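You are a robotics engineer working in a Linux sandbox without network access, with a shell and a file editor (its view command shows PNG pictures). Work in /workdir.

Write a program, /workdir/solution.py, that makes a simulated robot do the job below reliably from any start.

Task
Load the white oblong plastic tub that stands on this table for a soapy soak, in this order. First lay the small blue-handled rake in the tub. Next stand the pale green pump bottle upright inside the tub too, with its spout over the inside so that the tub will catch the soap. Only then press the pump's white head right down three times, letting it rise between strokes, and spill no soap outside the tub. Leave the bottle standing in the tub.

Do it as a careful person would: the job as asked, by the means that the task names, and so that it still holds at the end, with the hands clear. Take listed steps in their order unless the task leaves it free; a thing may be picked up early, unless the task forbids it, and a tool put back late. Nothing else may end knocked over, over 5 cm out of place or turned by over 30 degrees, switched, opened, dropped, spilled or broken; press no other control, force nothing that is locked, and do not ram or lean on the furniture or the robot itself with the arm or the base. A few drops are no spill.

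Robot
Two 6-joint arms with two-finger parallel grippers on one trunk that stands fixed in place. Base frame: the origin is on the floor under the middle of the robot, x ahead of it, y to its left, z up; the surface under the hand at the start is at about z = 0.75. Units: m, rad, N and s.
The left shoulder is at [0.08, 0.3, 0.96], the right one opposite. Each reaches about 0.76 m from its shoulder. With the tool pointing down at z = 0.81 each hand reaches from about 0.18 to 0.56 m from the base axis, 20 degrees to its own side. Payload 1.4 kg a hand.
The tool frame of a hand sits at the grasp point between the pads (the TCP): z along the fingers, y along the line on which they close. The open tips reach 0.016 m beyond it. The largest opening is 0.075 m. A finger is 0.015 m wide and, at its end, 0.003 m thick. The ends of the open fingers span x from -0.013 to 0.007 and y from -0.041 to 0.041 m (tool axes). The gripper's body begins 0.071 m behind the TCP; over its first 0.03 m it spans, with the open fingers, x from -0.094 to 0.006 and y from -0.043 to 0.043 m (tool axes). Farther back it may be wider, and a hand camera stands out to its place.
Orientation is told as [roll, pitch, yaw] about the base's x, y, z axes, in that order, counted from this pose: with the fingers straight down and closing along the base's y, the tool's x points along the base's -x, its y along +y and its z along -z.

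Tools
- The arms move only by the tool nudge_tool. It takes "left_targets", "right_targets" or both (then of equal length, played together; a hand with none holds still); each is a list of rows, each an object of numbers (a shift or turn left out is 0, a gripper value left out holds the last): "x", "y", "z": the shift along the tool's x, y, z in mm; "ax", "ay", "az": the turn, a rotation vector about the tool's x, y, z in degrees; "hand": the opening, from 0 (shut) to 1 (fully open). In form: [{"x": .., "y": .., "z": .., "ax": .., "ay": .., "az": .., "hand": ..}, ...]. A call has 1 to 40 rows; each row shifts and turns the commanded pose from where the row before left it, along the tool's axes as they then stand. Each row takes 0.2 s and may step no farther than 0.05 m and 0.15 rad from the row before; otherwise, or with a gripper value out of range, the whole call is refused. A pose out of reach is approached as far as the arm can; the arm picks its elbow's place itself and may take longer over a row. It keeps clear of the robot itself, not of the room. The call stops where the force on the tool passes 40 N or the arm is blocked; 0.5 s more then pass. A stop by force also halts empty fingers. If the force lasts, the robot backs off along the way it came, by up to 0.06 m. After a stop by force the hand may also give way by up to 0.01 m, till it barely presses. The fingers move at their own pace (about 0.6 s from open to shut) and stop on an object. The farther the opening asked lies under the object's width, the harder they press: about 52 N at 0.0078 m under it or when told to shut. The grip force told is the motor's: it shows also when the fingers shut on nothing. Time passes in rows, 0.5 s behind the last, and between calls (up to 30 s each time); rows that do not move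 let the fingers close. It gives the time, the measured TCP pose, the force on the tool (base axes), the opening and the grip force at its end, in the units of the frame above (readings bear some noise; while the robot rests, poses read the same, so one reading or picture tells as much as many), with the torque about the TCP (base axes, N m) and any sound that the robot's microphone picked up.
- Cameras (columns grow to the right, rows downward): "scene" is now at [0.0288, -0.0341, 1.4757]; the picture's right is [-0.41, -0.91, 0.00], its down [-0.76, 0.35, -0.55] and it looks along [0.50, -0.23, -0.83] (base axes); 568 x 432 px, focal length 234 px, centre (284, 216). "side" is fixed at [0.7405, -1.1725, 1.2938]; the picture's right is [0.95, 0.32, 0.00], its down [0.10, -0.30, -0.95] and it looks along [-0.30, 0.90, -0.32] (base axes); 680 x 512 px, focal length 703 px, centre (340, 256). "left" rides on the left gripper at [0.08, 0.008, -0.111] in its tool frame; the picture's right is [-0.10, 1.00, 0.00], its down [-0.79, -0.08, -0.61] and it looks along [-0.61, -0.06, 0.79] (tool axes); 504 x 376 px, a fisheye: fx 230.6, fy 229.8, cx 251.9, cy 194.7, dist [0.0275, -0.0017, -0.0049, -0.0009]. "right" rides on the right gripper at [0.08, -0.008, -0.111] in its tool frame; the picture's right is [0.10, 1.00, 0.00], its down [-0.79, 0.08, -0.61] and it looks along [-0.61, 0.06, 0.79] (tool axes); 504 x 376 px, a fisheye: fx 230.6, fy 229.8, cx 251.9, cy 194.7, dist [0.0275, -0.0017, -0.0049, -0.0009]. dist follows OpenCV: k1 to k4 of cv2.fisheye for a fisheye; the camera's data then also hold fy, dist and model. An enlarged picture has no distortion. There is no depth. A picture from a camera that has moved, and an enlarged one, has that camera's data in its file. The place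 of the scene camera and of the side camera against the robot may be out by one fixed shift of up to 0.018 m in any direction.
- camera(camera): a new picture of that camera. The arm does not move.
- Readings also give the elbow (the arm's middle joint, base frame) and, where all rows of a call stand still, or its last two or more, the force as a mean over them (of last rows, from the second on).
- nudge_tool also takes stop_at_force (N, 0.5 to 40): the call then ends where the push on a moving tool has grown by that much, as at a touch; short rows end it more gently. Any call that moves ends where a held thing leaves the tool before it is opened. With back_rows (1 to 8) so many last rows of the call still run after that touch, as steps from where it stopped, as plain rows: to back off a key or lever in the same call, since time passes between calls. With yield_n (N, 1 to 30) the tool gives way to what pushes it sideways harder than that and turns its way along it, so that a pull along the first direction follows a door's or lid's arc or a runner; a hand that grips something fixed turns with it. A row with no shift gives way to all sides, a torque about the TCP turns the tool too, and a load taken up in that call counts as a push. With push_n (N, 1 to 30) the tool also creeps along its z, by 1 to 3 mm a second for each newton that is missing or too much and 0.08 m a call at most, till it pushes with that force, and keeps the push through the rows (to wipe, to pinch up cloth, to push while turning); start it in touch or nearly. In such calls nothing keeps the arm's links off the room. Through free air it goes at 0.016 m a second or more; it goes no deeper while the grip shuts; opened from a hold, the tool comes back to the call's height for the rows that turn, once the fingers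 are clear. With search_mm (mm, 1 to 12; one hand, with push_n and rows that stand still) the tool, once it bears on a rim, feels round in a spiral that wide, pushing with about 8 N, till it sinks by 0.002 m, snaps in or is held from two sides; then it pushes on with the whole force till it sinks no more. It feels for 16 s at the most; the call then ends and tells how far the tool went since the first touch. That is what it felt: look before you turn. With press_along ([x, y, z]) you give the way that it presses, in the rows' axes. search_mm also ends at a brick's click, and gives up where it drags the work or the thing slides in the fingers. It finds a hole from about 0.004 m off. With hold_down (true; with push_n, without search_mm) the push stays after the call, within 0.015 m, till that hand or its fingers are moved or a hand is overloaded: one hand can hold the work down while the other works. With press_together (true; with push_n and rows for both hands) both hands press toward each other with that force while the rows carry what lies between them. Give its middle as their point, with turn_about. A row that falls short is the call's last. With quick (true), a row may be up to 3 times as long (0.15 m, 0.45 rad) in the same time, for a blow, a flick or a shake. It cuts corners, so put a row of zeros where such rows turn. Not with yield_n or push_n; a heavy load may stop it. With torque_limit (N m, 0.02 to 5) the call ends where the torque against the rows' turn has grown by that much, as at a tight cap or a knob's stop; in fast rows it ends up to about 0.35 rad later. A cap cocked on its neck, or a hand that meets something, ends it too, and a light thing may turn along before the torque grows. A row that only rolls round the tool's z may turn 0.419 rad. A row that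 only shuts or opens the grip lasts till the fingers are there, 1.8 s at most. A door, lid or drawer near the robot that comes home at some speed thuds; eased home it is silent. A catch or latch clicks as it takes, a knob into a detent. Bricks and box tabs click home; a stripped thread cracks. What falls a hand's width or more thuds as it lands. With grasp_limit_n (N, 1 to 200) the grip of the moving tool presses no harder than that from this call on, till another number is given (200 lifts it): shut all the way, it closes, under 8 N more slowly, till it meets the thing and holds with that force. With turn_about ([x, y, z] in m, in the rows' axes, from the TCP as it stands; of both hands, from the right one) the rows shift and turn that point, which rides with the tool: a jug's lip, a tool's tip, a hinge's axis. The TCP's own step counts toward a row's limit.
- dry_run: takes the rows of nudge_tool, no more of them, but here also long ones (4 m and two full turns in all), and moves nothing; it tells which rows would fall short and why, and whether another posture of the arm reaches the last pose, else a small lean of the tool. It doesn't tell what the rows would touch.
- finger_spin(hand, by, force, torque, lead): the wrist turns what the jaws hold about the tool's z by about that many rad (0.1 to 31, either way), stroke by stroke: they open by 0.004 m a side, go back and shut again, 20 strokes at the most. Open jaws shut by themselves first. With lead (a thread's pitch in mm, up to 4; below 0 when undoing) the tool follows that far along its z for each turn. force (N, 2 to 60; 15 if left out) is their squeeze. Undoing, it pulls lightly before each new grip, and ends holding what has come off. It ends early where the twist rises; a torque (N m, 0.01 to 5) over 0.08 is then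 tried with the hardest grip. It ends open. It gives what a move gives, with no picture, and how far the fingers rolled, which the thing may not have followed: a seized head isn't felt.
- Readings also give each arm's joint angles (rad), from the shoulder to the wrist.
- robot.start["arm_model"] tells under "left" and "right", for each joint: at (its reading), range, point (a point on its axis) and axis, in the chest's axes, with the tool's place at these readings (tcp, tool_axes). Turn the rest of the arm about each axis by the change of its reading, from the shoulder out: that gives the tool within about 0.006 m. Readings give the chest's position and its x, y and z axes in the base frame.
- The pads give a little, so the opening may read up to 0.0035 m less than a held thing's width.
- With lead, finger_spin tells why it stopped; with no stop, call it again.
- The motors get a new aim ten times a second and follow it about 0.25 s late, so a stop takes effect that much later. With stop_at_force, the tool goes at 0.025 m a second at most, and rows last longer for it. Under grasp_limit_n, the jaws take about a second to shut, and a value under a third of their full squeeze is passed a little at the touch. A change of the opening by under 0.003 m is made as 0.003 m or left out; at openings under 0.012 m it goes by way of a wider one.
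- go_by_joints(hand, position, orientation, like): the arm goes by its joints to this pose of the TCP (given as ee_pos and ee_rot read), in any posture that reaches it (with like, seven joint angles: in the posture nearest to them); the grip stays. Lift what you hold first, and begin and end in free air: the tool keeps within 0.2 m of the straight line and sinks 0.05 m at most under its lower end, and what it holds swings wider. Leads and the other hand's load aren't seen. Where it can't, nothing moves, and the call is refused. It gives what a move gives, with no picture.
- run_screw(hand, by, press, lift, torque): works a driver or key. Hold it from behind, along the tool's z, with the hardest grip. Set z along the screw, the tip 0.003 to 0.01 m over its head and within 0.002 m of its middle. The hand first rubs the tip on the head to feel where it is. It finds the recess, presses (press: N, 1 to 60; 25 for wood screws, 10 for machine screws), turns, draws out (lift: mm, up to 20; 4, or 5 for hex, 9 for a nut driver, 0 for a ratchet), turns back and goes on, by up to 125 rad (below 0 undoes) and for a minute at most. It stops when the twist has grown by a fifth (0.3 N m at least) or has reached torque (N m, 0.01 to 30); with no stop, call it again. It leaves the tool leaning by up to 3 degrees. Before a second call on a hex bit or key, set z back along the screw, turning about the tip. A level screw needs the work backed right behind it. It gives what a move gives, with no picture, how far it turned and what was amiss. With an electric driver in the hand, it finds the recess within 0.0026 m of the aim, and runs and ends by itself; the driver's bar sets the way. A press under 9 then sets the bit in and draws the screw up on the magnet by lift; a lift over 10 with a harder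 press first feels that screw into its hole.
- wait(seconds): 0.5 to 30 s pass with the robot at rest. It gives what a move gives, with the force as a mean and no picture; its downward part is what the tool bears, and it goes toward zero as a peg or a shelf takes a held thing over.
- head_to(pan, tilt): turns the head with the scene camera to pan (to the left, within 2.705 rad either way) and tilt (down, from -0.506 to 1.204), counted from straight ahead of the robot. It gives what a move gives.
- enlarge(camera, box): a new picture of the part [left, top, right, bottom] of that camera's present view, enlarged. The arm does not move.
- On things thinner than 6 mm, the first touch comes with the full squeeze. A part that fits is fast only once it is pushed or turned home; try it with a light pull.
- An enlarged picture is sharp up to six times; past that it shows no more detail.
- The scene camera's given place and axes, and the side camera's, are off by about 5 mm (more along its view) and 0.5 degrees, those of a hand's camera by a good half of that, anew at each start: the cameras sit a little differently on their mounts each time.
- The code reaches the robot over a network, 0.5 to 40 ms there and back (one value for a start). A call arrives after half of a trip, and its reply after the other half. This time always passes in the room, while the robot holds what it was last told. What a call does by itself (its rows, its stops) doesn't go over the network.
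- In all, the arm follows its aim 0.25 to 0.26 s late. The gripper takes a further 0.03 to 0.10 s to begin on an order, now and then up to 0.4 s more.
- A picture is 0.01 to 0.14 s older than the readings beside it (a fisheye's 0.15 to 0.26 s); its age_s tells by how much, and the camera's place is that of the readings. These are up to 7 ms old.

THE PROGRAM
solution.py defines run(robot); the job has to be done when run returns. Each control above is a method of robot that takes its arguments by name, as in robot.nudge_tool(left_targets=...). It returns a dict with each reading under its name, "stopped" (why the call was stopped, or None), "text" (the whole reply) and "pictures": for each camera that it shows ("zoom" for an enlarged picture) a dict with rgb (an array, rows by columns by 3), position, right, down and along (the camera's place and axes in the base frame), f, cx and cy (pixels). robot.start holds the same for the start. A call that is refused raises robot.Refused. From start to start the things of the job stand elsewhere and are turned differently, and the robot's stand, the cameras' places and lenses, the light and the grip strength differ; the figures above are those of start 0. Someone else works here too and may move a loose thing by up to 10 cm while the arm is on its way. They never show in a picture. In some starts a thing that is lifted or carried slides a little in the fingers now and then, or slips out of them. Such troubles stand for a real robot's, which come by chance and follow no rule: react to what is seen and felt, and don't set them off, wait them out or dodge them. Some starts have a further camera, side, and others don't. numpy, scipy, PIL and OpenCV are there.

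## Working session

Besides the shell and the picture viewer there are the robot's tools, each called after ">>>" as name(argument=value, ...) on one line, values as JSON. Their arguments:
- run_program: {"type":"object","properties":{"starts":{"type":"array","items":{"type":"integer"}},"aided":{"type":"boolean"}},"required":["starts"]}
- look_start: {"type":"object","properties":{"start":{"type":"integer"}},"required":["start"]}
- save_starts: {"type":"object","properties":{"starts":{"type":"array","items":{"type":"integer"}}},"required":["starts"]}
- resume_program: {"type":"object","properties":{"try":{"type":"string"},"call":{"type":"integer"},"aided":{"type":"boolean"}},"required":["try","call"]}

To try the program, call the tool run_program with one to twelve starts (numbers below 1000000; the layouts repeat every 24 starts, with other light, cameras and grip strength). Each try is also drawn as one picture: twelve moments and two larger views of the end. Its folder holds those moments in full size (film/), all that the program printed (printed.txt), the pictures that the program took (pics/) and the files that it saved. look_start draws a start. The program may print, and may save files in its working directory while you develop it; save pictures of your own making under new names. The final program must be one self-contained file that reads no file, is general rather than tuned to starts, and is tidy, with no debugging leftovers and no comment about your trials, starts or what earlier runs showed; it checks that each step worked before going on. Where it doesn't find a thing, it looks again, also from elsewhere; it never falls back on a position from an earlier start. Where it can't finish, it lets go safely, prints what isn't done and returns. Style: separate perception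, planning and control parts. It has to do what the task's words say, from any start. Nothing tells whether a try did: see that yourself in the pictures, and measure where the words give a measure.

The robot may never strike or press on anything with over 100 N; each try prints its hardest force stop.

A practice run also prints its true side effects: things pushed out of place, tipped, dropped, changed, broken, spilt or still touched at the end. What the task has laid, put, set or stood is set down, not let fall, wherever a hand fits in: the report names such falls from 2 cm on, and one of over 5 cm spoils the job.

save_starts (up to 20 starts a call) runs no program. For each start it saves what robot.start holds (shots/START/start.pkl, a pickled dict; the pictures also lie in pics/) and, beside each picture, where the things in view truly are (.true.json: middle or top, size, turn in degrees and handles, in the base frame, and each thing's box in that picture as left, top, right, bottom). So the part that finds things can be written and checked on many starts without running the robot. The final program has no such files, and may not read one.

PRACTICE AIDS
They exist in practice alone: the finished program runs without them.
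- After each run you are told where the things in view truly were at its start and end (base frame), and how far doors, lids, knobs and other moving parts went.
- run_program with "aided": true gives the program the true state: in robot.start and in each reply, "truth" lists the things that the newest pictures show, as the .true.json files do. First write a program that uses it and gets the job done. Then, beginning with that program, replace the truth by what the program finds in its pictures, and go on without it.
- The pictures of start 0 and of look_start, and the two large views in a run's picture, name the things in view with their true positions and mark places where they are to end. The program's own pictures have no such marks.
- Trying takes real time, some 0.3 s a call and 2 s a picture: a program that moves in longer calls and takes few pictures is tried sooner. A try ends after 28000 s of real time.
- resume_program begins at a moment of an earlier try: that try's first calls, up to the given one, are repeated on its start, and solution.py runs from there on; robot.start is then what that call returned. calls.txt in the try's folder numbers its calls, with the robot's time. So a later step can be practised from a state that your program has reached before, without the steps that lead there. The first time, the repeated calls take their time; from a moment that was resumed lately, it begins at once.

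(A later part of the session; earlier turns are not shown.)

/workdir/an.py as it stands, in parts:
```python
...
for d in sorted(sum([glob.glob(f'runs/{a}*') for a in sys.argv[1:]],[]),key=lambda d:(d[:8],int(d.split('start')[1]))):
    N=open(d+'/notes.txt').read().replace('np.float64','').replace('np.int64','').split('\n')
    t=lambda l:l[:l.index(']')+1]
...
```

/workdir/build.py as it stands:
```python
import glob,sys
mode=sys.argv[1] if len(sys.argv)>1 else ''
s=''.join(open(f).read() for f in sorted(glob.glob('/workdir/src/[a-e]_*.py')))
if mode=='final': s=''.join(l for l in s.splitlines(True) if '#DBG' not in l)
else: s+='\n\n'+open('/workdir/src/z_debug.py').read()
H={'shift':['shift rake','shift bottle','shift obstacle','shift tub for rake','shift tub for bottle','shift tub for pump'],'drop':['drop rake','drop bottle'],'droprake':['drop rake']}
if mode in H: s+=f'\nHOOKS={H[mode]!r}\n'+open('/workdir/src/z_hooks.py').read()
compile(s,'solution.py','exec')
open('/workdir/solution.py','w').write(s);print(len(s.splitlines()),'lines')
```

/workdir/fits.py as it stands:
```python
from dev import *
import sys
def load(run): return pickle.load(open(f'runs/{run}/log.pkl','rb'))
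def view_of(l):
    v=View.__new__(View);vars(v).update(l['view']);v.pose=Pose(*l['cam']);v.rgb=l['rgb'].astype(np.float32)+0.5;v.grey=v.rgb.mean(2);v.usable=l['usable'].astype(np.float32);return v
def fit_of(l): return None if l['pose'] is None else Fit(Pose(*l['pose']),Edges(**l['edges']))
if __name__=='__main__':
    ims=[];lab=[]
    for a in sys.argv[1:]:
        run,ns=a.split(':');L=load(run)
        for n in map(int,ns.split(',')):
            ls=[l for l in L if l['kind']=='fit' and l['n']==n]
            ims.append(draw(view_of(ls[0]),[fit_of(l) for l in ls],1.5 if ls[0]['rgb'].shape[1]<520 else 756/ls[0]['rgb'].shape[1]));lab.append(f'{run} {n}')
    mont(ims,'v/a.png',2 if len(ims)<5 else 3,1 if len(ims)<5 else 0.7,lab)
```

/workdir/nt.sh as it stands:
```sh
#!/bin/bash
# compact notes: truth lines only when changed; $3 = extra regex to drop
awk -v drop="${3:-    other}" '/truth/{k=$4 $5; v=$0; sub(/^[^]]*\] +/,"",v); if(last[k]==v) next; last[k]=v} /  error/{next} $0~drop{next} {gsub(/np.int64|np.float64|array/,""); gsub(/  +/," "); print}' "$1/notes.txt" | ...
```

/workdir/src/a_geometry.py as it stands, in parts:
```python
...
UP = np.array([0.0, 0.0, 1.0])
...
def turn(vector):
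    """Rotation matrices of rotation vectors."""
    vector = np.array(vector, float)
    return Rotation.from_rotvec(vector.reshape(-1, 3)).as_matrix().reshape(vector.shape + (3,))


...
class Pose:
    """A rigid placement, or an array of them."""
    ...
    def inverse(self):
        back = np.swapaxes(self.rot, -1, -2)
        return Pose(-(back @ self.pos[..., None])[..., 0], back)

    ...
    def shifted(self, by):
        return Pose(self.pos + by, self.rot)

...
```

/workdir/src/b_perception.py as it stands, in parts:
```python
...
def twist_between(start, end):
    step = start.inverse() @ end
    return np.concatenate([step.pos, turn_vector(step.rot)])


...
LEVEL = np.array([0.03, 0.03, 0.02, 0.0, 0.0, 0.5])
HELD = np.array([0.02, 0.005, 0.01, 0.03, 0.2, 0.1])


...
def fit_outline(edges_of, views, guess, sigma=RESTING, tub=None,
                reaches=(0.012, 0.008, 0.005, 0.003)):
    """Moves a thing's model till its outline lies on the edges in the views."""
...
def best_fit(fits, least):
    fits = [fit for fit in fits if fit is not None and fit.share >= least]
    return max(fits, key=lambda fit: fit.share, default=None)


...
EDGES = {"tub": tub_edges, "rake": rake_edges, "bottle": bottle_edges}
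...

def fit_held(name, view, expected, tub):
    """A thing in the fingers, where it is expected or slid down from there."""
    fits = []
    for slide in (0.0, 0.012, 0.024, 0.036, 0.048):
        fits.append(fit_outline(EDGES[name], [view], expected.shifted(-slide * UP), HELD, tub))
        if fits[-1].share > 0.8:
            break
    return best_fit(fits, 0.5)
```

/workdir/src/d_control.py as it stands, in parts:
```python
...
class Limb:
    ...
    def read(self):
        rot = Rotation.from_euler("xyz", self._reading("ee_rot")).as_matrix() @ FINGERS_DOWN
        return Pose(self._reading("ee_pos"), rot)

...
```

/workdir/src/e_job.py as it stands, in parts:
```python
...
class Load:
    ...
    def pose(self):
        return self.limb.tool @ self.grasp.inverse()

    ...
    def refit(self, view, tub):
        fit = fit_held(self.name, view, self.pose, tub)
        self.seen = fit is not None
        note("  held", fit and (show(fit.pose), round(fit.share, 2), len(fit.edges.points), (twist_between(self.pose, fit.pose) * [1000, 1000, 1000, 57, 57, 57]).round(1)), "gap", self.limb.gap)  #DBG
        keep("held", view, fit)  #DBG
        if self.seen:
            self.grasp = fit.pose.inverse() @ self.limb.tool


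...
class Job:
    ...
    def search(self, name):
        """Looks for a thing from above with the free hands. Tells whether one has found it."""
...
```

```bash
cd /workdir && python an.py 019 | grep -v "not where it was" | cut -c1-220; ./nt.sh runs/019_start134 170 | sed -n 1,75p
```

```text
019_start134 rR30 rR0 rR0 rR0 rR0 rR0 rR0 rR0 rR10 rR10 rR0 rR0 rR0 rR0 rR10 rR0 | unloc 29 / 80 | minshare {'r': 0.0, 't': 0.69} held 0.52 maxshift 9 | press 0  pump [] | sought 18 resync 14 t [427 616.0]
      [44 58.7] UPSET something is under the rake
      [68 89.8] UPSET something is under the rake
      [93 125.8] UPSET something is under the rake
      [118 163.0] UPSET something is under the rake
      [143 199.5] UPSET something is under the rake
      [165 234.3] UPSET something is under the rake
      [176 250.5]   held None gap 0.0167
      [184 261.6] UPSET something is under the rake
      [203 289.1] UPSET something is under the rake
      [220 313.6]   held None gap 0.0167
      [427 616.0] UPSET the rake points the other way
019_start206 rR30 bL35 | unloc 0 / 22 | minshare {'r': 0.84, 't': 0.85, 'b': 0.9} held 0.83 maxshift 4 | press 6 [-2.0, 1.0, -14.0] pump [] | sought 0 resync 0 t [133 165.7]
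019_start207 rR10 bR35 | unloc 0 / 22 | minshare {'r': 0.9, 't': 0.93, 'b': 0.86} held 0.95 maxshift 4 | press 6 [-0.0, -1.0, -17.0] pump [] | sought 0 resync 2 t [136 166.8]
019_start208 rL0 rR10 bR35 | unloc 2 / 28 | minshare {'r': 0.9, 't': 0.92, 'b': 0.89} held 0.95 maxshift 4 | press 6 [-3.0, -0.0, -15.0] pump [] | sought 0 resync 0 t [170 216.8]
019_start209 rR30 bR28 bR20 bR10 bR10 | unloc 0 / 35 | minshare {'r': 0.86, 't': 0.94, 'b': 0.95} held 0.86 maxshift 27 | press 6 [-2.0, 0.0, -16.0] pump [] | sought 0 resync 0 t [210 255.9]
      [69 89.5] STOPPED stopped in row 5 (right hand): the held thing left the tool; the commanded pose is now the measured one time_s: 89.5
      [69 89.5] UPSET the right arm was stopped: stopped in row 5 (right hand): the held thing left the tool; the commanded pose is now the measured one
      [70 90.5] UPSET the bottle has slipped out of the fingers
      [92 119.0] STOPPED stopped in row 7 (right hand): the held thing left the tool; the commanded pose is now the measured one time_s: 119.0
      [92 119.0] UPSET the right arm was stopped: stopped in row 7 (right hand): the held thing left the tool; the commanded pose is now the measured one
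      [93 120.0] UPSET the bottle has slipped out of the fingers
      [122 155.8] UPSET the bottle has slid in the fingers
019_start210 rL10 rR10 bL10 bR10 | unloc 0 / 34 | minshare {'r': 0.87, 't': 1.0, 'b': 0.92} held 0.91 maxshift 5 | press 6 [1.0, 1.0, -10.0] pump [] | sought 0 resync 0 t [205 251.2]
019_start211 rL0 rR10 bL35 | unloc 0 / 28 | minshare {'r': 0.98, 't': 0.92, 'b': 0.89} held 0.97 maxshift 4 | press 6 [-1.0, -0.0, -14.0] pump [] | sought 0 resync 0 t [172 216.1]
019_start212 rL0 rR10 bL10 bR10 | unloc 4 / 36 | minshare {'r': 0.91, 't': 0.92, 'b': 0.96} held 0.97 maxshift 4 | press 6 [-1.0, -1.0, -10.0] pump [] | sought 0 resync 0 t [214 260.0]
019_start213 rL20 bR28 bR20 | unloc 0 / 31 | minshare {'r': 0.88, 't': 0.9, 'b': 0.91} held 0.97 maxshift 4 | press 6 [-3.0, -1.0, -20.0] pump [] | sought 0 resync 0 t [173 211.2]
019_start214 rL0 rR10 bL28 bR20 | unloc 1 / 34 | minshare {'r': 0.92, 't': 0.99, 'b': 0.89} held 0.94 maxshift 5 | press 6 [-1.0, -1.0, -13.0] pump [] | sought 0 resync 0 t [204 257.9]
019_start215 rL20 bL28 bL20 | unloc 0 / 27 | minshare {'r': 0.95, 't': 0.96, 'b': 0.83} held 0.99 maxshift 4 | press 6 [-4.0, -1.0, -17.0] pump [] | sought 0 resync 0 t [156 195.2]
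      [72 91.7] STOPPED stopped in row 4 (left hand): the held thing left the tool; the commanded pose is now the measured one time_s: 91.7
      [72 91.7] UPSET the left arm was stopped: stopped in row 4 (left hand): the held thing left the tool; the commanded pose is now the measured one
      [73 92.7] UPSET the bottle has slipped out of the fingers
019_start230 rR30 bR28 | unloc 2 / 22 | minshare {'r': 0.82, 't': 0.91, 'b': 0.92} held 0.82 maxshift 5 | press 6 [0.0, -1.0, -11.0] pump [] | sought 0 resync 0 t [132 162.4]
[12 11.6] way bottle (0.4370,0.0745,0.7500 y48.1 t0.0) 0.0 2.9
[13 11.6] way rake (0.3208,0.1067,0.7500 y-161.0 t0.0) 0.0 2.42
[13 11.6] survey {'tub': '(0.4262,-0.1379,0.7500 y109.2 t0.0)', 'bottle': '(0.4370,0.0745,0.7500 y48.1 t0.0)', 'rake': '(0.3208,0.1067,0.7500 y-161.0 t0.0)'} missing []
[13 11.6] plan rake 2.803489895404182 1 11 (0.0080,-0.0000,0.0214 y-0.0 t150.0)
[16 23.8] look right True ((267), 336) tool (0.2705,0.0428,0.9214 y-160.4 t148.6)
[18 26.0] look right True ((299), 324) tool (0.3121,0.0991,0.8577 y-160.8 t150.0)
[18 26.0] refit rake (0.3223,0.1071,0.7500 y-161.2 t0.0) 0.88 81 [1.5 0.5 0. ]
[18 26.0] way rake (0.3223,0.1071,0.7500 y-161.2 t0.0) 2.42 1.6
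[21 29.0] look right True ((269), 297) tool (0.3168,0.1069,0.8124 y-161.4 t149.3)
[21 29.0] refit rake (0.3237,0.1076,0.7500 y-161.7 t0.0) 0.85 74 [1.3 0.5 0. ]
[21 29.0] way rake (0.3237,0.1076,0.7500 y-161.7 t0.0) 4.0 2.03
[23 32.5] at grasp (0.0008,-0.0006,0.0007 y0.1 t0.2)
[26 35.2] look right True ((264), 278) tool (0.3146,0.1014,0.8063 y-161.4 t150.9)
[26 35.2] held ('(0.3241,0.1063,0.7840 y-161.5 t4.2)', (0.88), 26, ([-2.6, -1.4, -1.8, 0. , -3.4, 0.3])) gap 0.0168
[26 35.2] place (0.4499,-0.2058,0.7540 y109.2 t0.0) 0.1
[28 38.9] look right True ((160), 202) tool (0.3572,0.0093,0.9038 y173.9 t150.9)
[28 38.9] held ('(0.3633,0.0114,0.8743 y174.1 t11.6)', (0.88), 33, ([ 4.1, -0.9, -7.5, -0.1, -7.4, -0. ])) gap 0.0168
[30 41.8] look right True ((112), 121) tool (0.4238,-0.1176,0.9060 y131.6 t144.9)
[30 41.8] held ('(0.4306,-0.1205,0.8755 y132.8 t10.0)', (0.88), 33, ([ 2. , 0. , -2.1, -0.1, -4.4, 0.2])) gap 0.0168
[32 44.2] look right True ((110), 123) tool (0.4442,-0.1940,0.8849 y107.5 t136.2)
[32 44.2] held ('(0.4509,-0.2022,0.8572 y109.1 t0.5)', (0.79), 33, ([ 1.4, -0.9, 1.5, -0. , 1.5, 0.8])) gap 0.0168
[32 44.2] refit tub (0.4265,-0.1344,0.7510 y109.3 t0.0) 0.85 73 [0.3 3.4 1. ]
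[35 47.4] look right True ((21), 22) tool (0.4493,-0.1769,0.8372 y108.1 t136.9)
[35 47.4] held ('(0.4560,-0.1848,0.8097 y109.5 t0.4)', (0.84), 32, ([-0.1, -0.1, 0.2, -0. , 0.5, -0.1])) gap 0.0168
[36 49.5] sink [ 1.1 -1. -33. ] -2.6 [ 2.9 2.5 -0.7]
[37 51.0] sink [ -2.8 -2. -23.3] 5.5 [-0.1 0.1 1.4]
[38 52.2] sink [ -3.5 -2.3 -14.1] 5.2 [-0.3 1.1 2.2]
[39 53.3] sink [ -2.7 -2. -12. ] 8.1 [-0.6 1.4 2.6]
[40 54.4] sink [ -3. -2.2 -11.7] 12.8 [-2.6 -0.6 5.8]
[41 55.5] sink [ -3.3 -2.3 -11.6] 17.7 [-3. -1.4 8.4]
[42 57.2] down (0.4511,-0.2015,0.7663 y109.3 t0.1) for (0.4502,-0.2024,0.7540 y109.3 t0.0) [-0.2 0.3 -0.6]
[43 57.2] look right False ((21), 22) tool (0.4446,-0.1936,0.7939 y108.3 t137.0)
[43 57.2] held ('(0.4527,-0.2074,0.7632 y109.4 t9.3)', (0.89), 28, ([-6.2, 0.5, -3.1, 0. , -9.2, 0.1])) gap 0.0168
[44 58.7] UPSET something is under the rake
[51 64.4] way bottle (0.4371,0.0745,0.7500 y48.0 t0.0) 2.9 2.94
[51 64.4] survey {'tub': '(0.4262,-0.1379,0.7500 y109.2 t0.0)', 'bottle': '(0.4371,0.0745,0.7500 y48.0 t0.0)'} missing []
[51 64.4] place (0.4751,-0.1971,0.7540 y121.2 t0.0) 0.1
[53 72.3] look right True ((184), 213) tool (0.4638,-0.3433,0.9062 y94.6 t131.7)
[53 72.3] held ('(0.4682,-0.3603,0.8771 y95.3 t4.9)', (0.76), 29, ([ 1.2, 0.1, -0.1, -0.1, -0.9, -0.2])) gap 0.0168
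[55 74.6] look right True ((156), 169) tool (0.4704,-0.2645,0.9104 y105.8 t129.5)
[55 74.6] held ('(0.4790,-0.2819,0.8810 y106.6 t3.5)', (0.83), 29, ([-0.7, 0.1, -1. , -0.1, -0.7, -0.7])) gap 0.0168
[57 77.0] look right True ((54), 61) tool (0.4646,-0.1760,0.8872 y120.2 t126.2)
[57 77.0] held ('(0.4785,-0.1930,0.8581 y121.1 t1.1)', (0.79), 29, ([-0.9, -0. , -0.7, -0. , -0.9, 0.2])) gap 0.0168
[57 77.0] refit tub (0.4276,-0.1328,0.7510 y109.1 t0.0) 0.89 66 [1.4 5.1 1. ]
[60 79.9] look right False ((6), 12) tool (0.4636,-0.1732,0.8325 y119.4 t125.7)
[60 79.9] held ('(0.4778,-0.1901,0.8029 y121.2 t1.8)', (0.79), 29, ([ 0.2, -0.1, -0.8, -0.1, -1. , 0.3])) gap 0.0168
[61 81.8] sink [ 0.5 -0.1 -33.3] 3.8 [-0.9 -1.2 1.1]
[62 83.1] sink [ -1.9 -1.8 -21.4] 6.6 [ 1.5 -0.1 1.2]
[63 84.2] sink [ -2.4 -1.7 -21.4] 14.0 [1. 1.7 5.2]
[64 85.3] sink [ -2.7 -1.4 -21.5] 19.1 [-1.3 0.1 7.1]
[65 86.5] sink [ -3.5 -1. -20.2] 22.8 [-1.4 -1.5 9.4]
[66 88.0] down (0.4799,-0.1913,0.7750 y121.5 t0.6) for (0.4764,-0.1922,0.7540 y121.1 t0.0) [ 1.7 -0.4 0.8]
[67 88.0] look right False ((6), 12) tool (0.4653,-0.1736,0.8039 y120.2 t123.8)
[67 88.0] held ('(0.4812,-0.1917,0.7748 y122.5 t0.9)', (0.77), 30, ([-0.9, -0.9, -0.2, 0. , -1.1, 1. ])) gap 0.0167
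[68 89.8] UPSET something is under the rake
[75 96.2] way bottle (0.4371,0.0745,0.7500 y48.4 t0.0) 4.0 2.89
[75 96.2] survey {'tub': '(0.4263,-0.1379,0.7500 y109.2 t0.0)', 'bottle': '(0.4371,0.0745,0.7500 y48.4 t0.0)'} missing []
[75 96.2] place (0.4152,-0.0655,0.7540 y-82.8 t0.0) 0.1
[77 105.6] look right True ((55), 85) tool (0.4317,-0.3274,0.9294 y164.8 t121.8)
[77 105.6] held ('(0.4482,-0.3299,0.9021 y164.1 t8.8)', (0.81), 32, ([ 8.1, 0.8, 1.2, -0.1, 7.4, -0.4])) gap 0.0167
[79 109.5] look right True ((27), 40) tool (0.4158,-0.1370,0.9210 y-103.4 t129.5)
[79 109.5] held ('(0.4199,-0.1186,0.8896 y-105.7 t7.9)', (0.79), 28, ([-6. , 0.7, -2.3, -0.1, -8.6, -0.3])) gap 0.0167
[81 112.1] look right False ((27), 40) tool (0.4222,-0.0881,0.8880 y-82.9 t122.3)
[81 112.1] held ('(0.4181,-0.0665,0.8596 y-83.5 t0.5)', (0.72), 29, ([ 0.7, 0.4, 0.4, -0.1, 0.1, -0.4])) gap 0.0167
[81 112.1] refit tub (0.4252,-0.1298,0.7489 y110.3 t0.0) 1.0 70 [-1.1 8.1 -1.1]
[84 114.9] look right False ((27), 40) tool (0.4202,-0.0787,0.8323 y-81.4 t122.1)
[84 114.9] held ('(0.4155,-0.0581,0.8043 y-82.1 t0.5)', (0.79), 29, ([ 1. , -0.2, 0.3, -0. , -0.3, -0.1])) gap 0.0167
[85 116.7] sink [ -2.5 -0. -35.5] 5.1 [-0.5 -0.4 1.6]
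[86 118.2] sink [ -2.1 -0.2 -23.1] 7.9 [ 0.5 -0.5 2.8]
[87 119.3] sink [ -2.8 -0.6 -22.5] 14.9 [-1.6 -1. 7.3]
[88 120.4] sink [ -3.4 -1.5 -21.1] 18.5 [-1.3 -0.9 9.6]
[89 121.5] sink [ -3.6 -2.9 -18.4] 20.8 [-2.8 -1. 8.9]
[90 122.7] sink [ -3.7 -4.4 -15.3] 22.7 [-3.1 -1.2 9.7]
[91 124.2] down (0.4160,-0.0524,0.7705 y-81.6 t2.0) for (0.4127,-0.0577,0.7540 y-81.7 t0.0) [1.5 0.6 0.7]
[92 124.2] look right False ((27), 40) tool (0.4207,-0.0740,0.7977 y-79.7 t119.9)
```

View /workdir/runs/019_start134/film.png

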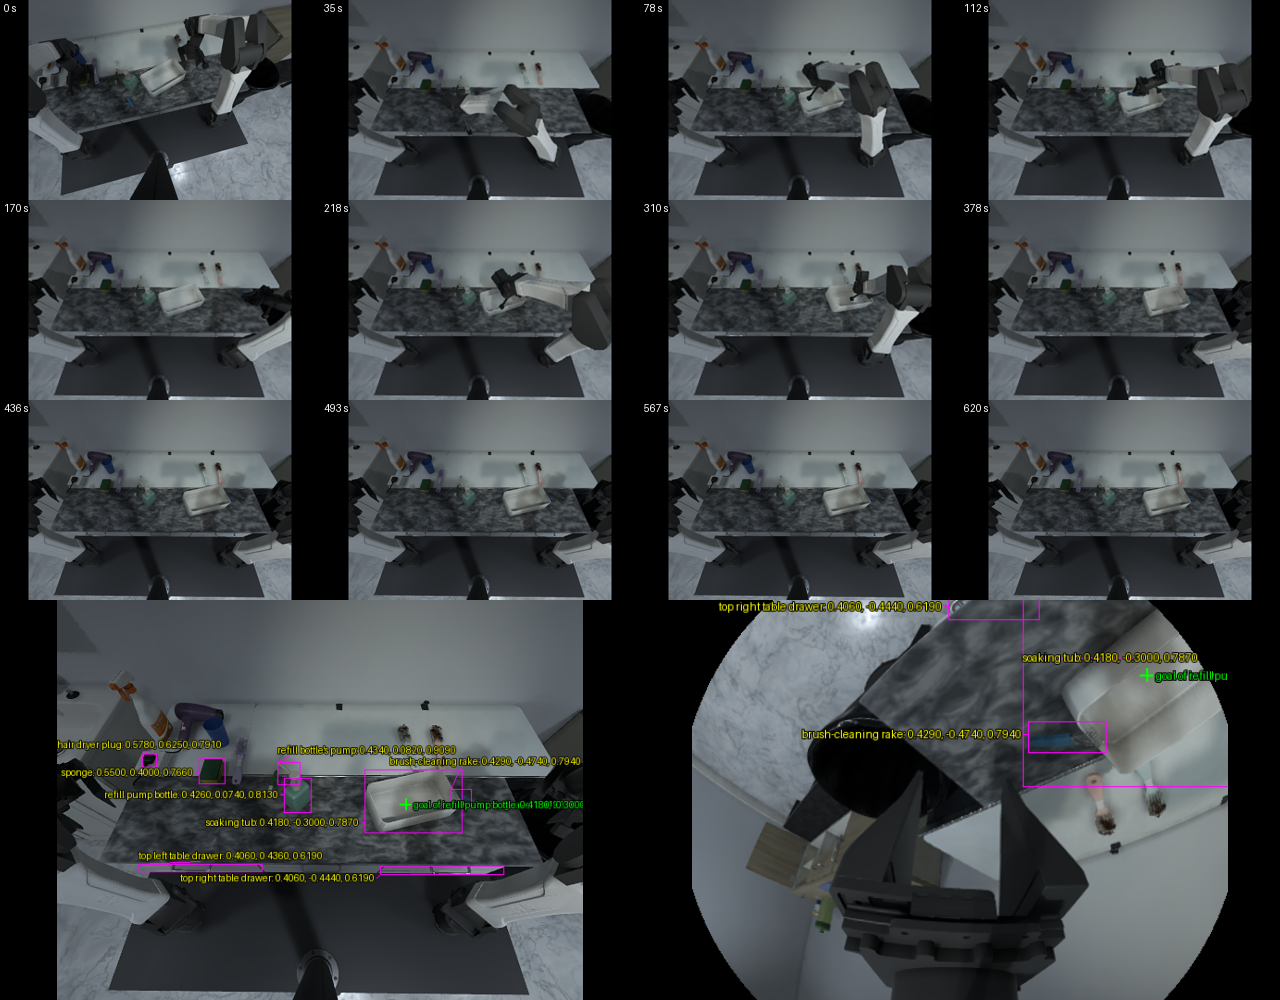

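```bash
cd /workdir && python fits.py 019_start134:26,28,30,32,43,53 019_start206:26,30,35
```

```text
Traceback (most recent call last):
  File "/workdir/fits.py", line 13, in <module>
    ims.append(draw(view_of(ls[0]),[fit_of(l) for l in ls],1.5 if ls[0]['rgb'].shape[1]<520 else 756/ls[0]['rgb'].shape[1]));lab.append(f'{run} {n}')
                            ~~^^^
IndexError: list index out of range
```

View /workdir/v/a.png

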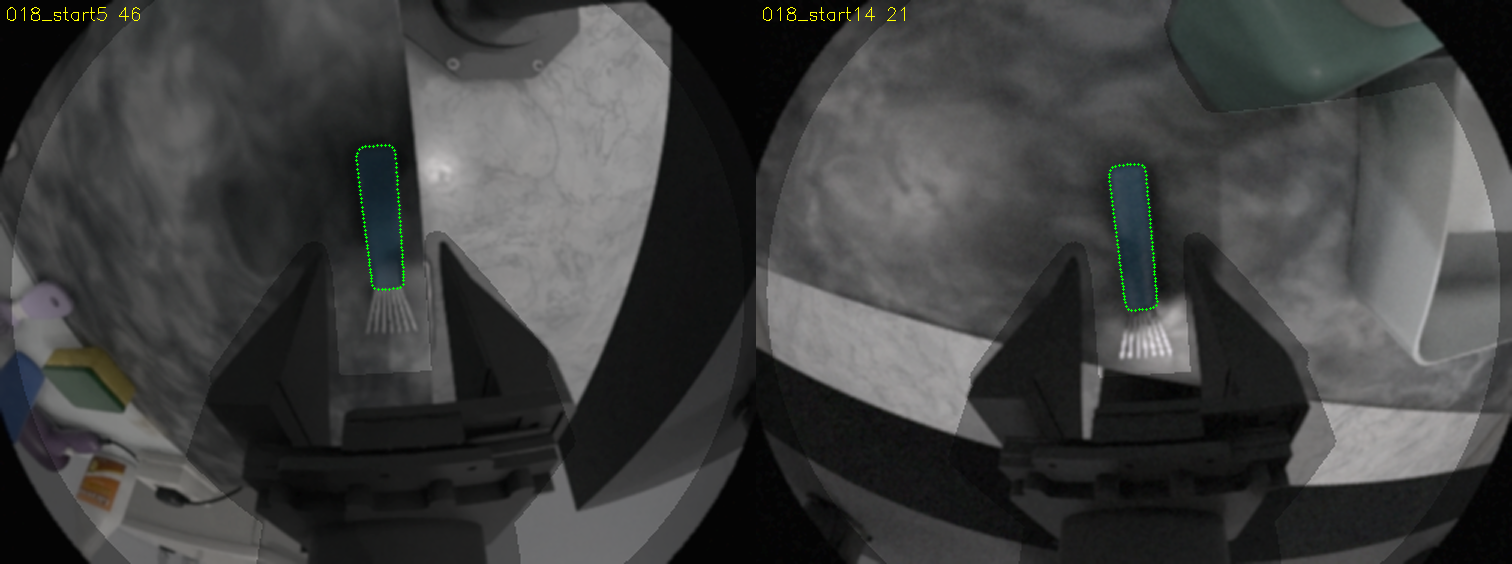

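```bash
cd /workdir && grep -h "  held" runs/019_start206/notes.txt | head -6 | sed 's/np.float64//g' | cut -c1-170; grep -h "  held" runs/019_start230/notes.txt | head -6 | sed 's/np.float64//g' | cut -c1-170; python fits.py 019_start134:26,28,30,32,43,53
```

```text
[26 35.1]   held ('(0.3206,0.0899,0.7865 y-160.8 t3.2)', (0.9), 29, array([-2.7, -0.9, -2.6,  0. , -2.8,  0.1])) gap 0.0166
[28 38.9]   held ('(0.3682,-0.0054,0.8780 y174.8 t3.4)', (0.83), 30, array([-1.6, -0.2, -1.1,  0. ,  0.2,  0.2])) gap 0.0166
[30 41.8]   held ('(0.4346,-0.1399,0.8793 y133.3 t2.7)', (0.9), 29, array([-2.6,  0.5, -0.9, -0. , -0.2, -0.3])) gap 0.0166
[32 44.2]   held ('(0.4522,-0.2172,0.8594 y110.6 t1.3)', (0.93), 29, array([-0.5,  0.1, -0.1,  0. ,  0. ,  0.5])) gap 0.0166
[36 48.2]   held ('(0.4529,-0.2191,0.7993 y109.7 t0.6)', (0.93), 29, array([-0.7,  0.3, -0.3,  0.1,  0.1,  0.2])) gap 0.0166
[68 87.1]   held ('(0.4291,0.0614,0.7822 y47.0 t1.6)', (1.0), 104, array([ 0.1, -1.5, -1.3, -0.1, -0.1, -0.9])) gap 0.0311
[26 35.0]   held ('(0.3266,0.1104,0.7835 y-160.8 t3.7)', (0.88), 33, array([-2.5,  2.8, -2.8,  0. , -2.8,  0.2])) gap 0.0166
[28 39.0]   held ('(0.3681,0.0176,0.8858 y-116.7 t2.5)', (0.82), 34, array([-2.8, -0.2, -1.4,  0. ,  1. , -0.7])) gap 0.0166
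[30 42.4]   held ('(0.4080,-0.0820,0.8556 y-58.1 t4.2)', (0.88), 33, array([ 2.5,  0. ,  1.3, -0. , -1.5,  0.2])) gap 0.0166
[33 45.2]   held ('(0.4001,-0.0767,0.8050 y-58.1 t0.7)', (0.88), 34, array([ 0.5,  0.3,  0.3, -0.1, -0.2,  0.1])) gap 0.0166
[65 86.5]   held ('(0.4369,0.0774,0.7821 y47.0 t1.1)', (1.0), 101, array([ 0.1, -3.4, -0.9, -0. , -0.5, -0.1])) gap 0.0311
[67 89.6]   held ('(0.4683,-0.0532,0.8495 y66.6 t2.9)', (1.0), 101, array([-0.4, -0.4,  0.3, -0.1,  0.4, -0.3])) gap 0.0311
```

View /workdir/v/a.png

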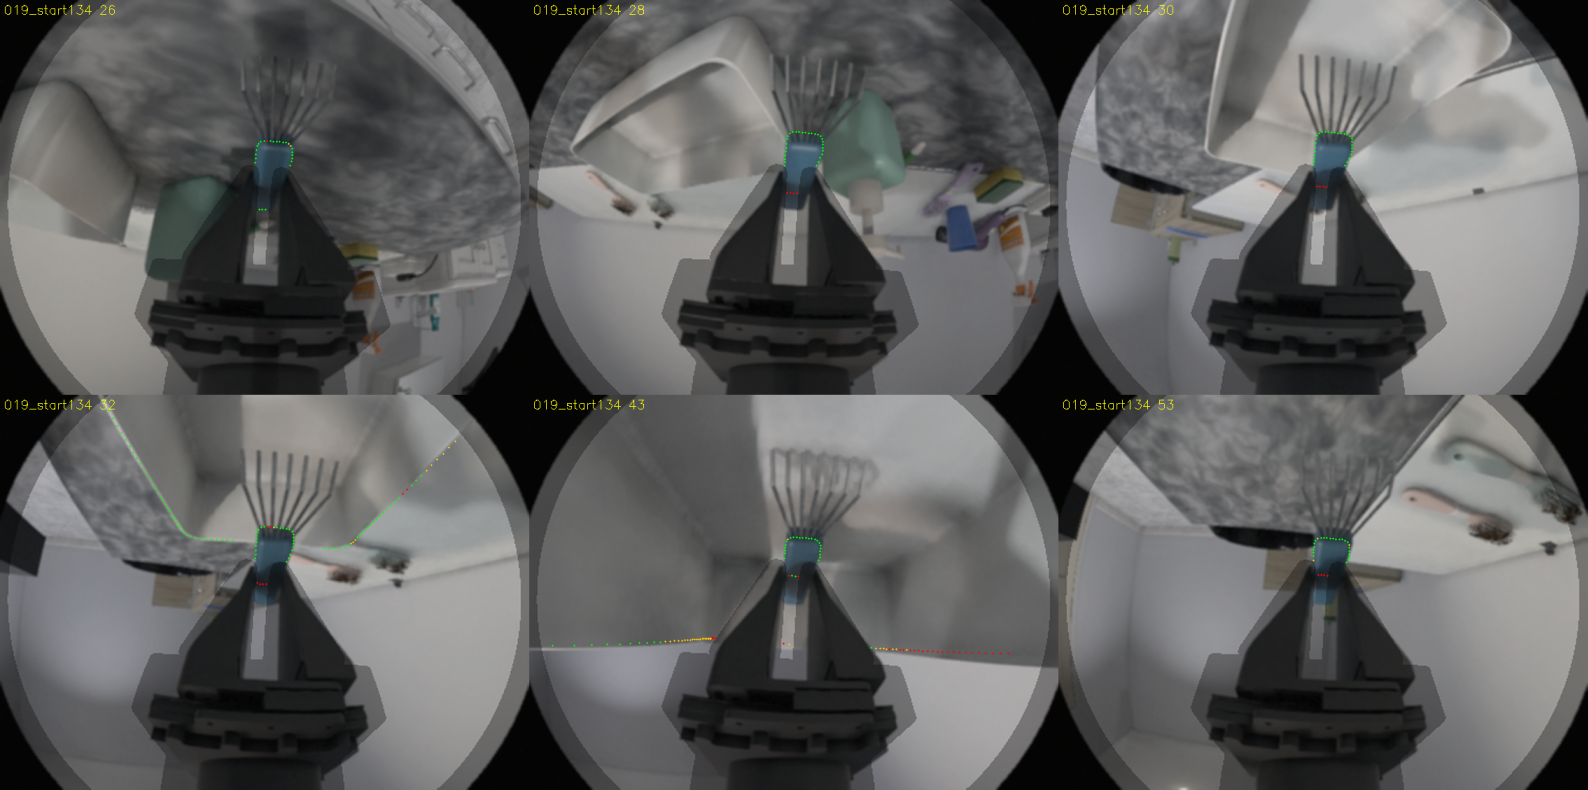

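```bash
cd /workdir && python - <<'E'
def sub(f,a,b):
    s=open(f).read(); assert s.count(a)==1,(f,a,s.count(a)); open(f,'w').write(s.replace(a,b))
sub('src/b_perception.py','''HELD = np.array([0.02, 0.005, 0.01, 0.03, 0.2, 0.1])
''','''FIRMLY_HELD = np.array([0.004, 0.004, 0.002, 0.02, 0.015, 0.05])
LOOSELY_HELD = np.array([0.02, 0.005, 0.01, 0.03, 0.2, 0.1])
''')
sub('src/b_perception.py','''def fit_held(name, view, expected, tub):
    """A thing in the fingers, where it is expected or slid down from there."""
    fits = []
    for slide in (0.0, 0.012, 0.024, 0.036, 0.048):
        fits.append(fit_outline(EDGES[name], [view], expected.shifted(-slide * UP), HELD, tub))
''','''def fit_held_rake(view, gripped, tub):
    """The rake in the fingers. Its handle shows little of its pitch, so it keeps near the grasp."""
    return best_fit([fit_outline(rake_edges, [view], gripped, FIRMLY_HELD, tub)], 0.5)


def fit_held_bottle(view, expected, tub):
    """The bottle in the fingers, where it is expected or slid down from there."""
    fits = []
    for slide in (0.0, 0.012, 0.024, 0.036, 0.048):
        fits.append(fit_outline(bottle_edges, [view], expected.shifted(-slide * UP), LOOSELY_HELD, tub))
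''')
sub('src/e_job.py','''        fit = fit_held(self.name, view, self.pose, tub)
''','''        if self.name == "rake":
            fit = fit_held_rake(view, self.limb.tool @ self.first_grasp.inverse(), tub)
        else:
            fit = fit_held_bottle(view, self.pose, tub)
''')
E
cat dev.py | head -20; python build.py
cat > t19.py <<'E'
from dev import *
from fits import *
import re,glob
for d in sorted(sum([glob.glob(f'runs/{a}*') for a in sys.argv[1:]],[])):
    L=load(d[5:]); fits={l['n']:l for l in L if l['kind']=='fit' and l['tag']=='held'}
    N=open(d+'/notes.txt').read().split('\n'); name=None; rel=None; out=[]
    def flush():
        if out:
            o=np.array(out); print(d[5:],lean,len(o),'share',o[:,0].min().round(2),'min',o[:,1:].min(0).round(1)[[0,1,2,4,5]],'max',o[:,1:].max(0).round(1)[[0,1,2,4,5]]); out.clear()
    for l in N:
        if '] plan' in l: flush(); name=l.split()[3]; rel=None; lean=round(180-float(l.split(' t')[-1][:-1]))
        if '  held' in l and name=='rake':
            n=int(l[1:].split()[0]); f=fits[n]; v=view_of(f)
            if rel is None:
                tw=np.array([float(x) for x in re.search(r'array\(\[(.*?)\]',l)[1].split(',')])/[1000,1000,1000,57,57,57]
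                rel=v.pose.inverse()@Pose(*f['pose'])@Pose(tw[:3],turn(tw[3:])).inverse()
            g=v.pose@rel; fit=fit_outline(rake_edges,[v],g,FIRMLY_HELD,None)
            out.append([fit.share,*(twist_between(g,fit.pose)*[1000,1000,1000,57,57,57])])
    flush()
E
python t19.py 019 014
```

```text
import glob,os
for f in sorted(glob.glob('/workdir/src/[a-e]_*.py')): exec(compile(open(f).read(),f,'exec'))
from tools import *
def draw(view,fits,scale=2,box=None,g=0.7):
    im=cv2.resize(gam(np.clip(view.rgb,0,255)[:,:,::-1]*(0.6+0.4*view.usable[...,None]),g),None,fx=scale,fy=scale,interpolation=cv2.INTER_CUBIC)
    allp=[]
    for f in fits:
        if f is None: continue
        e=f.edges
        for u,m,fo in zip((view.project(e.points)+0.5)*scale-0.5,e.matched,e.found):
            cv2.circle(im,(int(round(u[0])),int(round(u[1]))),1,(0,255,0) if m else((0,200,255) if fo else (0,0,255)),-1);allp.append(u)
    if box=='auto' and allp:
        a=np.array(allp);l,t=np.maximum(a.min(0)-50,0).astype(int);r,b=(a.max(0)+50).astype(int);im=im[t:b,l:r]
    return im
def tr(truth,name):
    t=[x for x in truth if x['name']==name and 'centre' in x]
    if not t:
        t=[x for x in truth if x['name']==name and 'top' in x]
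        return Pose.level(*t[0]['top'][:2],t[0]['top'][2]-0.003,np.radians(t[0]['yaw'])) if t else None
    t=t[0];yaw=np.radians(t['yaw'])
1896 lines
014_start100 0 3 share 0.97 min [-0.4  0.7 -1.6  0.  -0.1] max [-0.1  1.2 -1.5  0.1 -0.1]
014_start100 0 4 share 1.0 min [ 0.6  0.7 -1.9  0.  -0.4] max [ 1.   1.3 -1.3  0.1  0.1]
014_start101 0 4 share 0.92 min [-0.8 -2.6 -1.9 -0.  -0.3] max [ 0.  -2.2 -1.1  0.1  0.2]
014_start101 0 7 share 0.86 min [-1.5  1.7 -1.6 -0.1 -1. ] max [-1.1  2.9 -1.2 -0.1  0.5]
014_start102 0 4 share 1.0 min [-0.3 -0.1 -1.6  0.   0.1] max [ 0.1  0.  -0.9  0.1  0.2]
014_start102 10 4 share 0.93 min [ 0.4  0.2 -0.5 -0.1 -2.1] max [ 0.9  1.3  0.1 -0.  -0.7]
014_start103 0 3 share 1.0 min [-0.7  0.3 -1.   0.   0.2] max [-0.3  0.6 -0.5  0.1  0.5]
014_start103 20 5 share 0.84 min [-3.1  1.4 -0.2 -0.1 -0.4] max [-2.4  1.8  0.2 -0.1  0.3]
014_start104 20 5 share 0.83 min [-2.1 -2.2 -0.8 -0.1 -0.1] max [-0.6 -1.9 -0.1 -0.   0.1]
014_start105 20 6 share 0.85 min [-2.9 -1.8 -0.6 -0.2 -0.3] max [-1.9 -0.8 -0.2 -0.   0.5]
014_start106 0 3 share 0.91 min [-1.9  1.5 -0.8 -0.1  0.1] max [-1.3  1.8 -0.7 -0.1  0.4]
014_start106 10 5 share 0.97 min [ 1.   0.2 -1.8  0.1 -0.1] max [ 1.2  0.5 -1.4  0.2  0.3]
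014_start107 0 4 share 0.89 min [-0.5 -2.2 -1.4 -0.  -0.2] max [-0.2 -1.7 -1.   0.   0.4]
014_start107 20 4 share 1.0 min [ 2.5  0.7 -0.9  0.1 -0.1] max [ 2.7  1.  -0.7  0.2  0.5]
014_start108 10 2 share 0.88 min [-1.5 -2.4 -0.8 -0.1  0.2] max [-1.4 -2.3 -0.7 -0.1  0.3]
014_start108 10 5 share 1.0 min [ 1.2  1.  -1.8  0.1 -0.3] max [ 1.5  1.7 -1.6  0.1  0.2]
014_start109 10 4 share 0.88 min [-1.8 -1.6 -0.7 -0.1 -0.3] max [-1.6 -1.3 -0.5 -0.  -0.1]
014_start110 10 3 share 1.0 min [ 0.6 -2.3 -1.4  0.   0.2] max [ 0.9 -2.2 -1.2  0.1  0.2]
014_start110 10 6 share 0.94 min [-0.2 -1.2 -1.5  0.  -0.3] max [ 0.1 -1.1 -1.4  0.1 -0.1]
014_start111 10 5 share 0.94 min [-0.3 -0.1 -1.9  0.  -0.2] max [-0.1  0.2 -1.6  0.1 -0. ]
019_start134 30 42 share 0.33 min [-5.  -2.  -1.5 -0.2 -1.2] max [ 1.9 -0.8  2.  -0.   0.5]
019_start206 30 5 share 0.72 min [-2.7 -1.   0.1 -0.1 -0.1] max [-1.4 -0.8  0.5 -0.   0.4]
019_start207 10 5 share 0.95 min [-0.8 -3.7 -1.6 -0.  -0.1] max [-0.7 -3.2 -1.2  0.   0.4]
019_start208 0 3 share 0.89 min [-1.6 -0.4 -1.5 -0.1 -0. ] max [-1.1  0.1 -1.  -0.   0.2]
019_start208 10 4 share 1.0 min [ 1.6 -0.7 -1.3 -0.   0.1] max [ 2.3 -0.3 -0.5  0.2  0.6]
019_start209 30 5 share 0.75 min [-2.2 -0.9 -0.  -0.1 -0.1] max [-1.6 -0.7  0.4 -0.1  0.1]
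019_start210 10 2 share 0.84 min [-1.6  1.3 -1.  -0.2  0.2] max [-1.2  1.3 -0.7 -0.1  0.3]
019_start210 10 5 share 0.97 min [ 1.2 -0.6 -1.3 -0.  -0.2] max [ 1.4 -0.4 -1.   0.1  0.1]
019_start211 0 2 share 1.0 min [ 0.6  2.9 -1.6  0.1 -0.2] max [ 0.8  3.  -1.4  0.1 -0.1]
019_start211 10 5 share 1.0 min [-0.3 -1.2 -1.8  0.  -0.3] max [ 0.1 -1.  -1.2  0.1 -0.1]
019_start212 0 5 share 1.0 min [ 0.  -1.6 -1.6  0.   0.1] max [ 0.4 -0.9 -1.3  0.1  0.4]
019_start212 10 4 share 0.97 min [-2.   3.  -0.7 -0.2 -0.3] max [-1.5  3.2 -0.3 -0.2 -0. ]
019_start213 20 5 share 1.0 min [ 0.5 -1.4 -1.2  0.1  0.3] max [ 0.6 -1.1 -1.1  0.2  0.5]
019_start214 0 2 share 1.0 min [ 0.9  1.4 -1.6  0.1 -0.6] max [ 1.   1.4 -1.3  0.1 -0.5]
019_start214 10 5 share 0.97 min [ 1.3  2.5 -0.7 -0.  -0.1] max [ 1.4  2.9 -0.6 -0.   0.1]
019_start215 20 6 share 1.0 min [ 1.  -1.8 -1.4  0.1 -0.4] max [ 1.4 -1.4 -1.2  0.2  0.2]
019_start230 30 4 share 0.76 min [-2.3  1.9 -0.3 -0.1 -1. ] max [-1.5  3.5  0.5 -0.1  0.6]
```

```bash
cd /workdir && ./nt.sh runs/019_start209 150 '    other|way |sink|look|truth' | sed -n 12,48p; ./nt.sh runs/019_start215 150 '    other|way |sink|look|truth' | sed -n 14,26p
```

```text
[35 47.6] held ('(0.5301,-0.2954,0.8049 y167.6 t1.1)', (0.89), 28, ([ 0.2, -0.3, 0.6, 0. , -0.3, 0.4])) gap 0.0168
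[43 57.9] down (0.5251,-0.3046,0.7539 y168.2 t0.8) for (0.5235,-0.3048,0.7540 y168.5 t0.0) [1.7 1.3 2.2]
[46 61.0] refit rake (0.5157,-0.3129,0.7540 y167.6 t0.0) 0.87 79 [-9.3 -8.2 0. ]
[54 66.0] survey {'tub': '(0.4606,-0.2917,0.7500 y0.3 t0.0)', 'bottle': '(0.4972,-0.0116,0.7500 y62.0 t0.0)', 'rake': '(0.5110,-0.3126,0.7540 y166.6 t
[54 66.0] plan bottle 0.6520765812692902 1 8 (-0.0044,0.0000,0.1267 y180.0 t152.0)
[59 76.7] refit bottle (0.4970,-0.0109,0.7500 y62.1 t0.0) 0.98 114 [-0.2 0.7 0. ]
[62 79.7] refit bottle (0.4967,-0.0110,0.7500 y62.1 t0.0) 0.95 115 [-0.3 -0.1 0. ]
[65 84.0] at grasp (0.0011,-0.0002,0.0010 y0.1 t0.2)
[68 87.2] held ('(0.4913,-0.0136,0.7805 y62.4 t1.3)', (0.99), 94, ([ 0.9, 0.8, -0. , -0.1, -0.5, 0.3])) gap 0.0316
[68 87.2] place (0.3765,-0.2788,0.7540 y0.3 t0.0) 0.1
[69 89.5] STOPPED stopped in row 5 (right hand): the held thing left the tool; the commanded pose is now the measured one time_s: 89.5
left_ee_pos: [0.2818, 0.5196, 0.9781]
left_ee_rot: [0.005, -0.192, 0.801]
left_wrist_force: [-0.4, 0.1, 0.3]
left_torque: [0.0, 0.01, -0.03]
left_finger_gap: 0.0749
left_finger_force: 0.1
left_joint angles: [-0.778, 0.141, 0.0, 1.667, 1.141, 1.58, 0.023]
left_elbow: [0.101, 0.3402, 1.2211]
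right_ee_pos: [0.4384, -0.0332, 0.9869]
right_ee_rot: [-0.039, -0.513, 1.094]
right_wrist_force:
[69 89.5] UPSET the right arm was stopped: stopped in row 5 (right hand): the held thing left the tool; the commanded pose is now the measured one
[70 90.5] UPSET the bottle has slipped out of the fingers
[78 96.1] survey {'tub': '(0.4606,-0.2917,0.7500 y0.3 t0.0)', 'rake': '(0.5113,-0.3126,0.7540 y166.6 t0.0)', 'bottle': '(0.4615,-0.0273,0.7500 y59.9 t
[78 96.1] plan bottle 0.4110510581578441 1 7 (-0.0047,0.0000,0.1273 y180.0 t160.0)
[83 106.7] refit bottle (0.4615,-0.0267,0.7500 y59.8 t0.0) 1.0 114 [-0. 0.7 0. ]
[86 109.8] refit bottle (0.4616,-0.0269,0.7500 y59.6 t0.0) 1.0 114 [ 0.1 -0.2 0. ]
[88 113.3] at grasp (-0.0004,-0.0010,0.0009 y0.1 t0.1)
[91 116.3] held ('(0.4588,-0.0286,0.7793 y63.8 t0.7)', (1.0), 91, ([ 0.5, -0.3, -3.2, -0.3, -0.3, 4.2])) gap 0.0312
[91 116.3] place (0.3765,-0.2788,0.7540 y0.3 t0.0) 0.1
[92 119.0] STOPPED stopped in row 7 (right hand): the held thing left the tool; the commanded pose is now the measured one time_s: 119.0
left_ee_pos: [0.2817, 0.5196, 0.9781]
left_ee_rot: [0.005, -0.194, 0.801]
left_wrist_force: [-0.6, -0.6, -0.7]
left_torque: [0.02, 0.02, -0.01]
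left_finger_gap: 0.0749
[47 59.0] down (0.4607,-0.0640,0.7501 y-24.2 t1.2) for (0.4593,-0.0624,0.7540 y-24.3 t0.0) [-0.3 0.4 2.2]
[50 62.2] refit rake (0.4578,-0.0618,0.7540 y-24.4 t0.0) 0.98 86 [-2.9 2.2 0. ]
[58 69.8] survey {'tub': '(0.4460,-0.0626,0.7500 y-0.3 t0.0)', 'bottle': '(0.4426,0.1242,0.7500 y28.7 t0.0)', 'rake': '(0.4573,-0.0618,0.7540 y-23.9 t
[58 69.8] plan bottle 0.6430522619050063 0 8 (-0.0044,0.0000,0.1267 y180.0 t152.0)
[63 80.3] refit bottle (0.4431,0.1242,0.7500 y28.6 t0.0) 0.98 114 [ 0.4 -0. 0. ]
[66 83.3] refit bottle (0.4433,0.1245,0.7500 y29.2 t0.0) 0.83 114 [0.2 0.3 0. ]
[68 86.7] at grasp (0.0010,0.0008,0.0018 y-0.0 t0.3)
[71 89.5] held ('(0.4386,0.1266,0.7838 y29.3 t1.2)', (1.0), 95, ([ 0.5, -0.1, -2.3, 0. , -0.3, 0.1])) gap 0.0311
[71 89.5] place (0.3621,-0.0488,0.7540 y-0.3 t0.0) 0.1
[72 91.7] STOPPED stopped in row 4 (left hand): the held thing left the tool; the commanded pose is now the measured one time_s: 91.7
left_ee_pos: [0.4347, 0.1138, 1.0008]
left_ee_rot: [-0.032, -0.498, 0.536]
left_wrist_force: [0.0, -0.5, -0.3]
```

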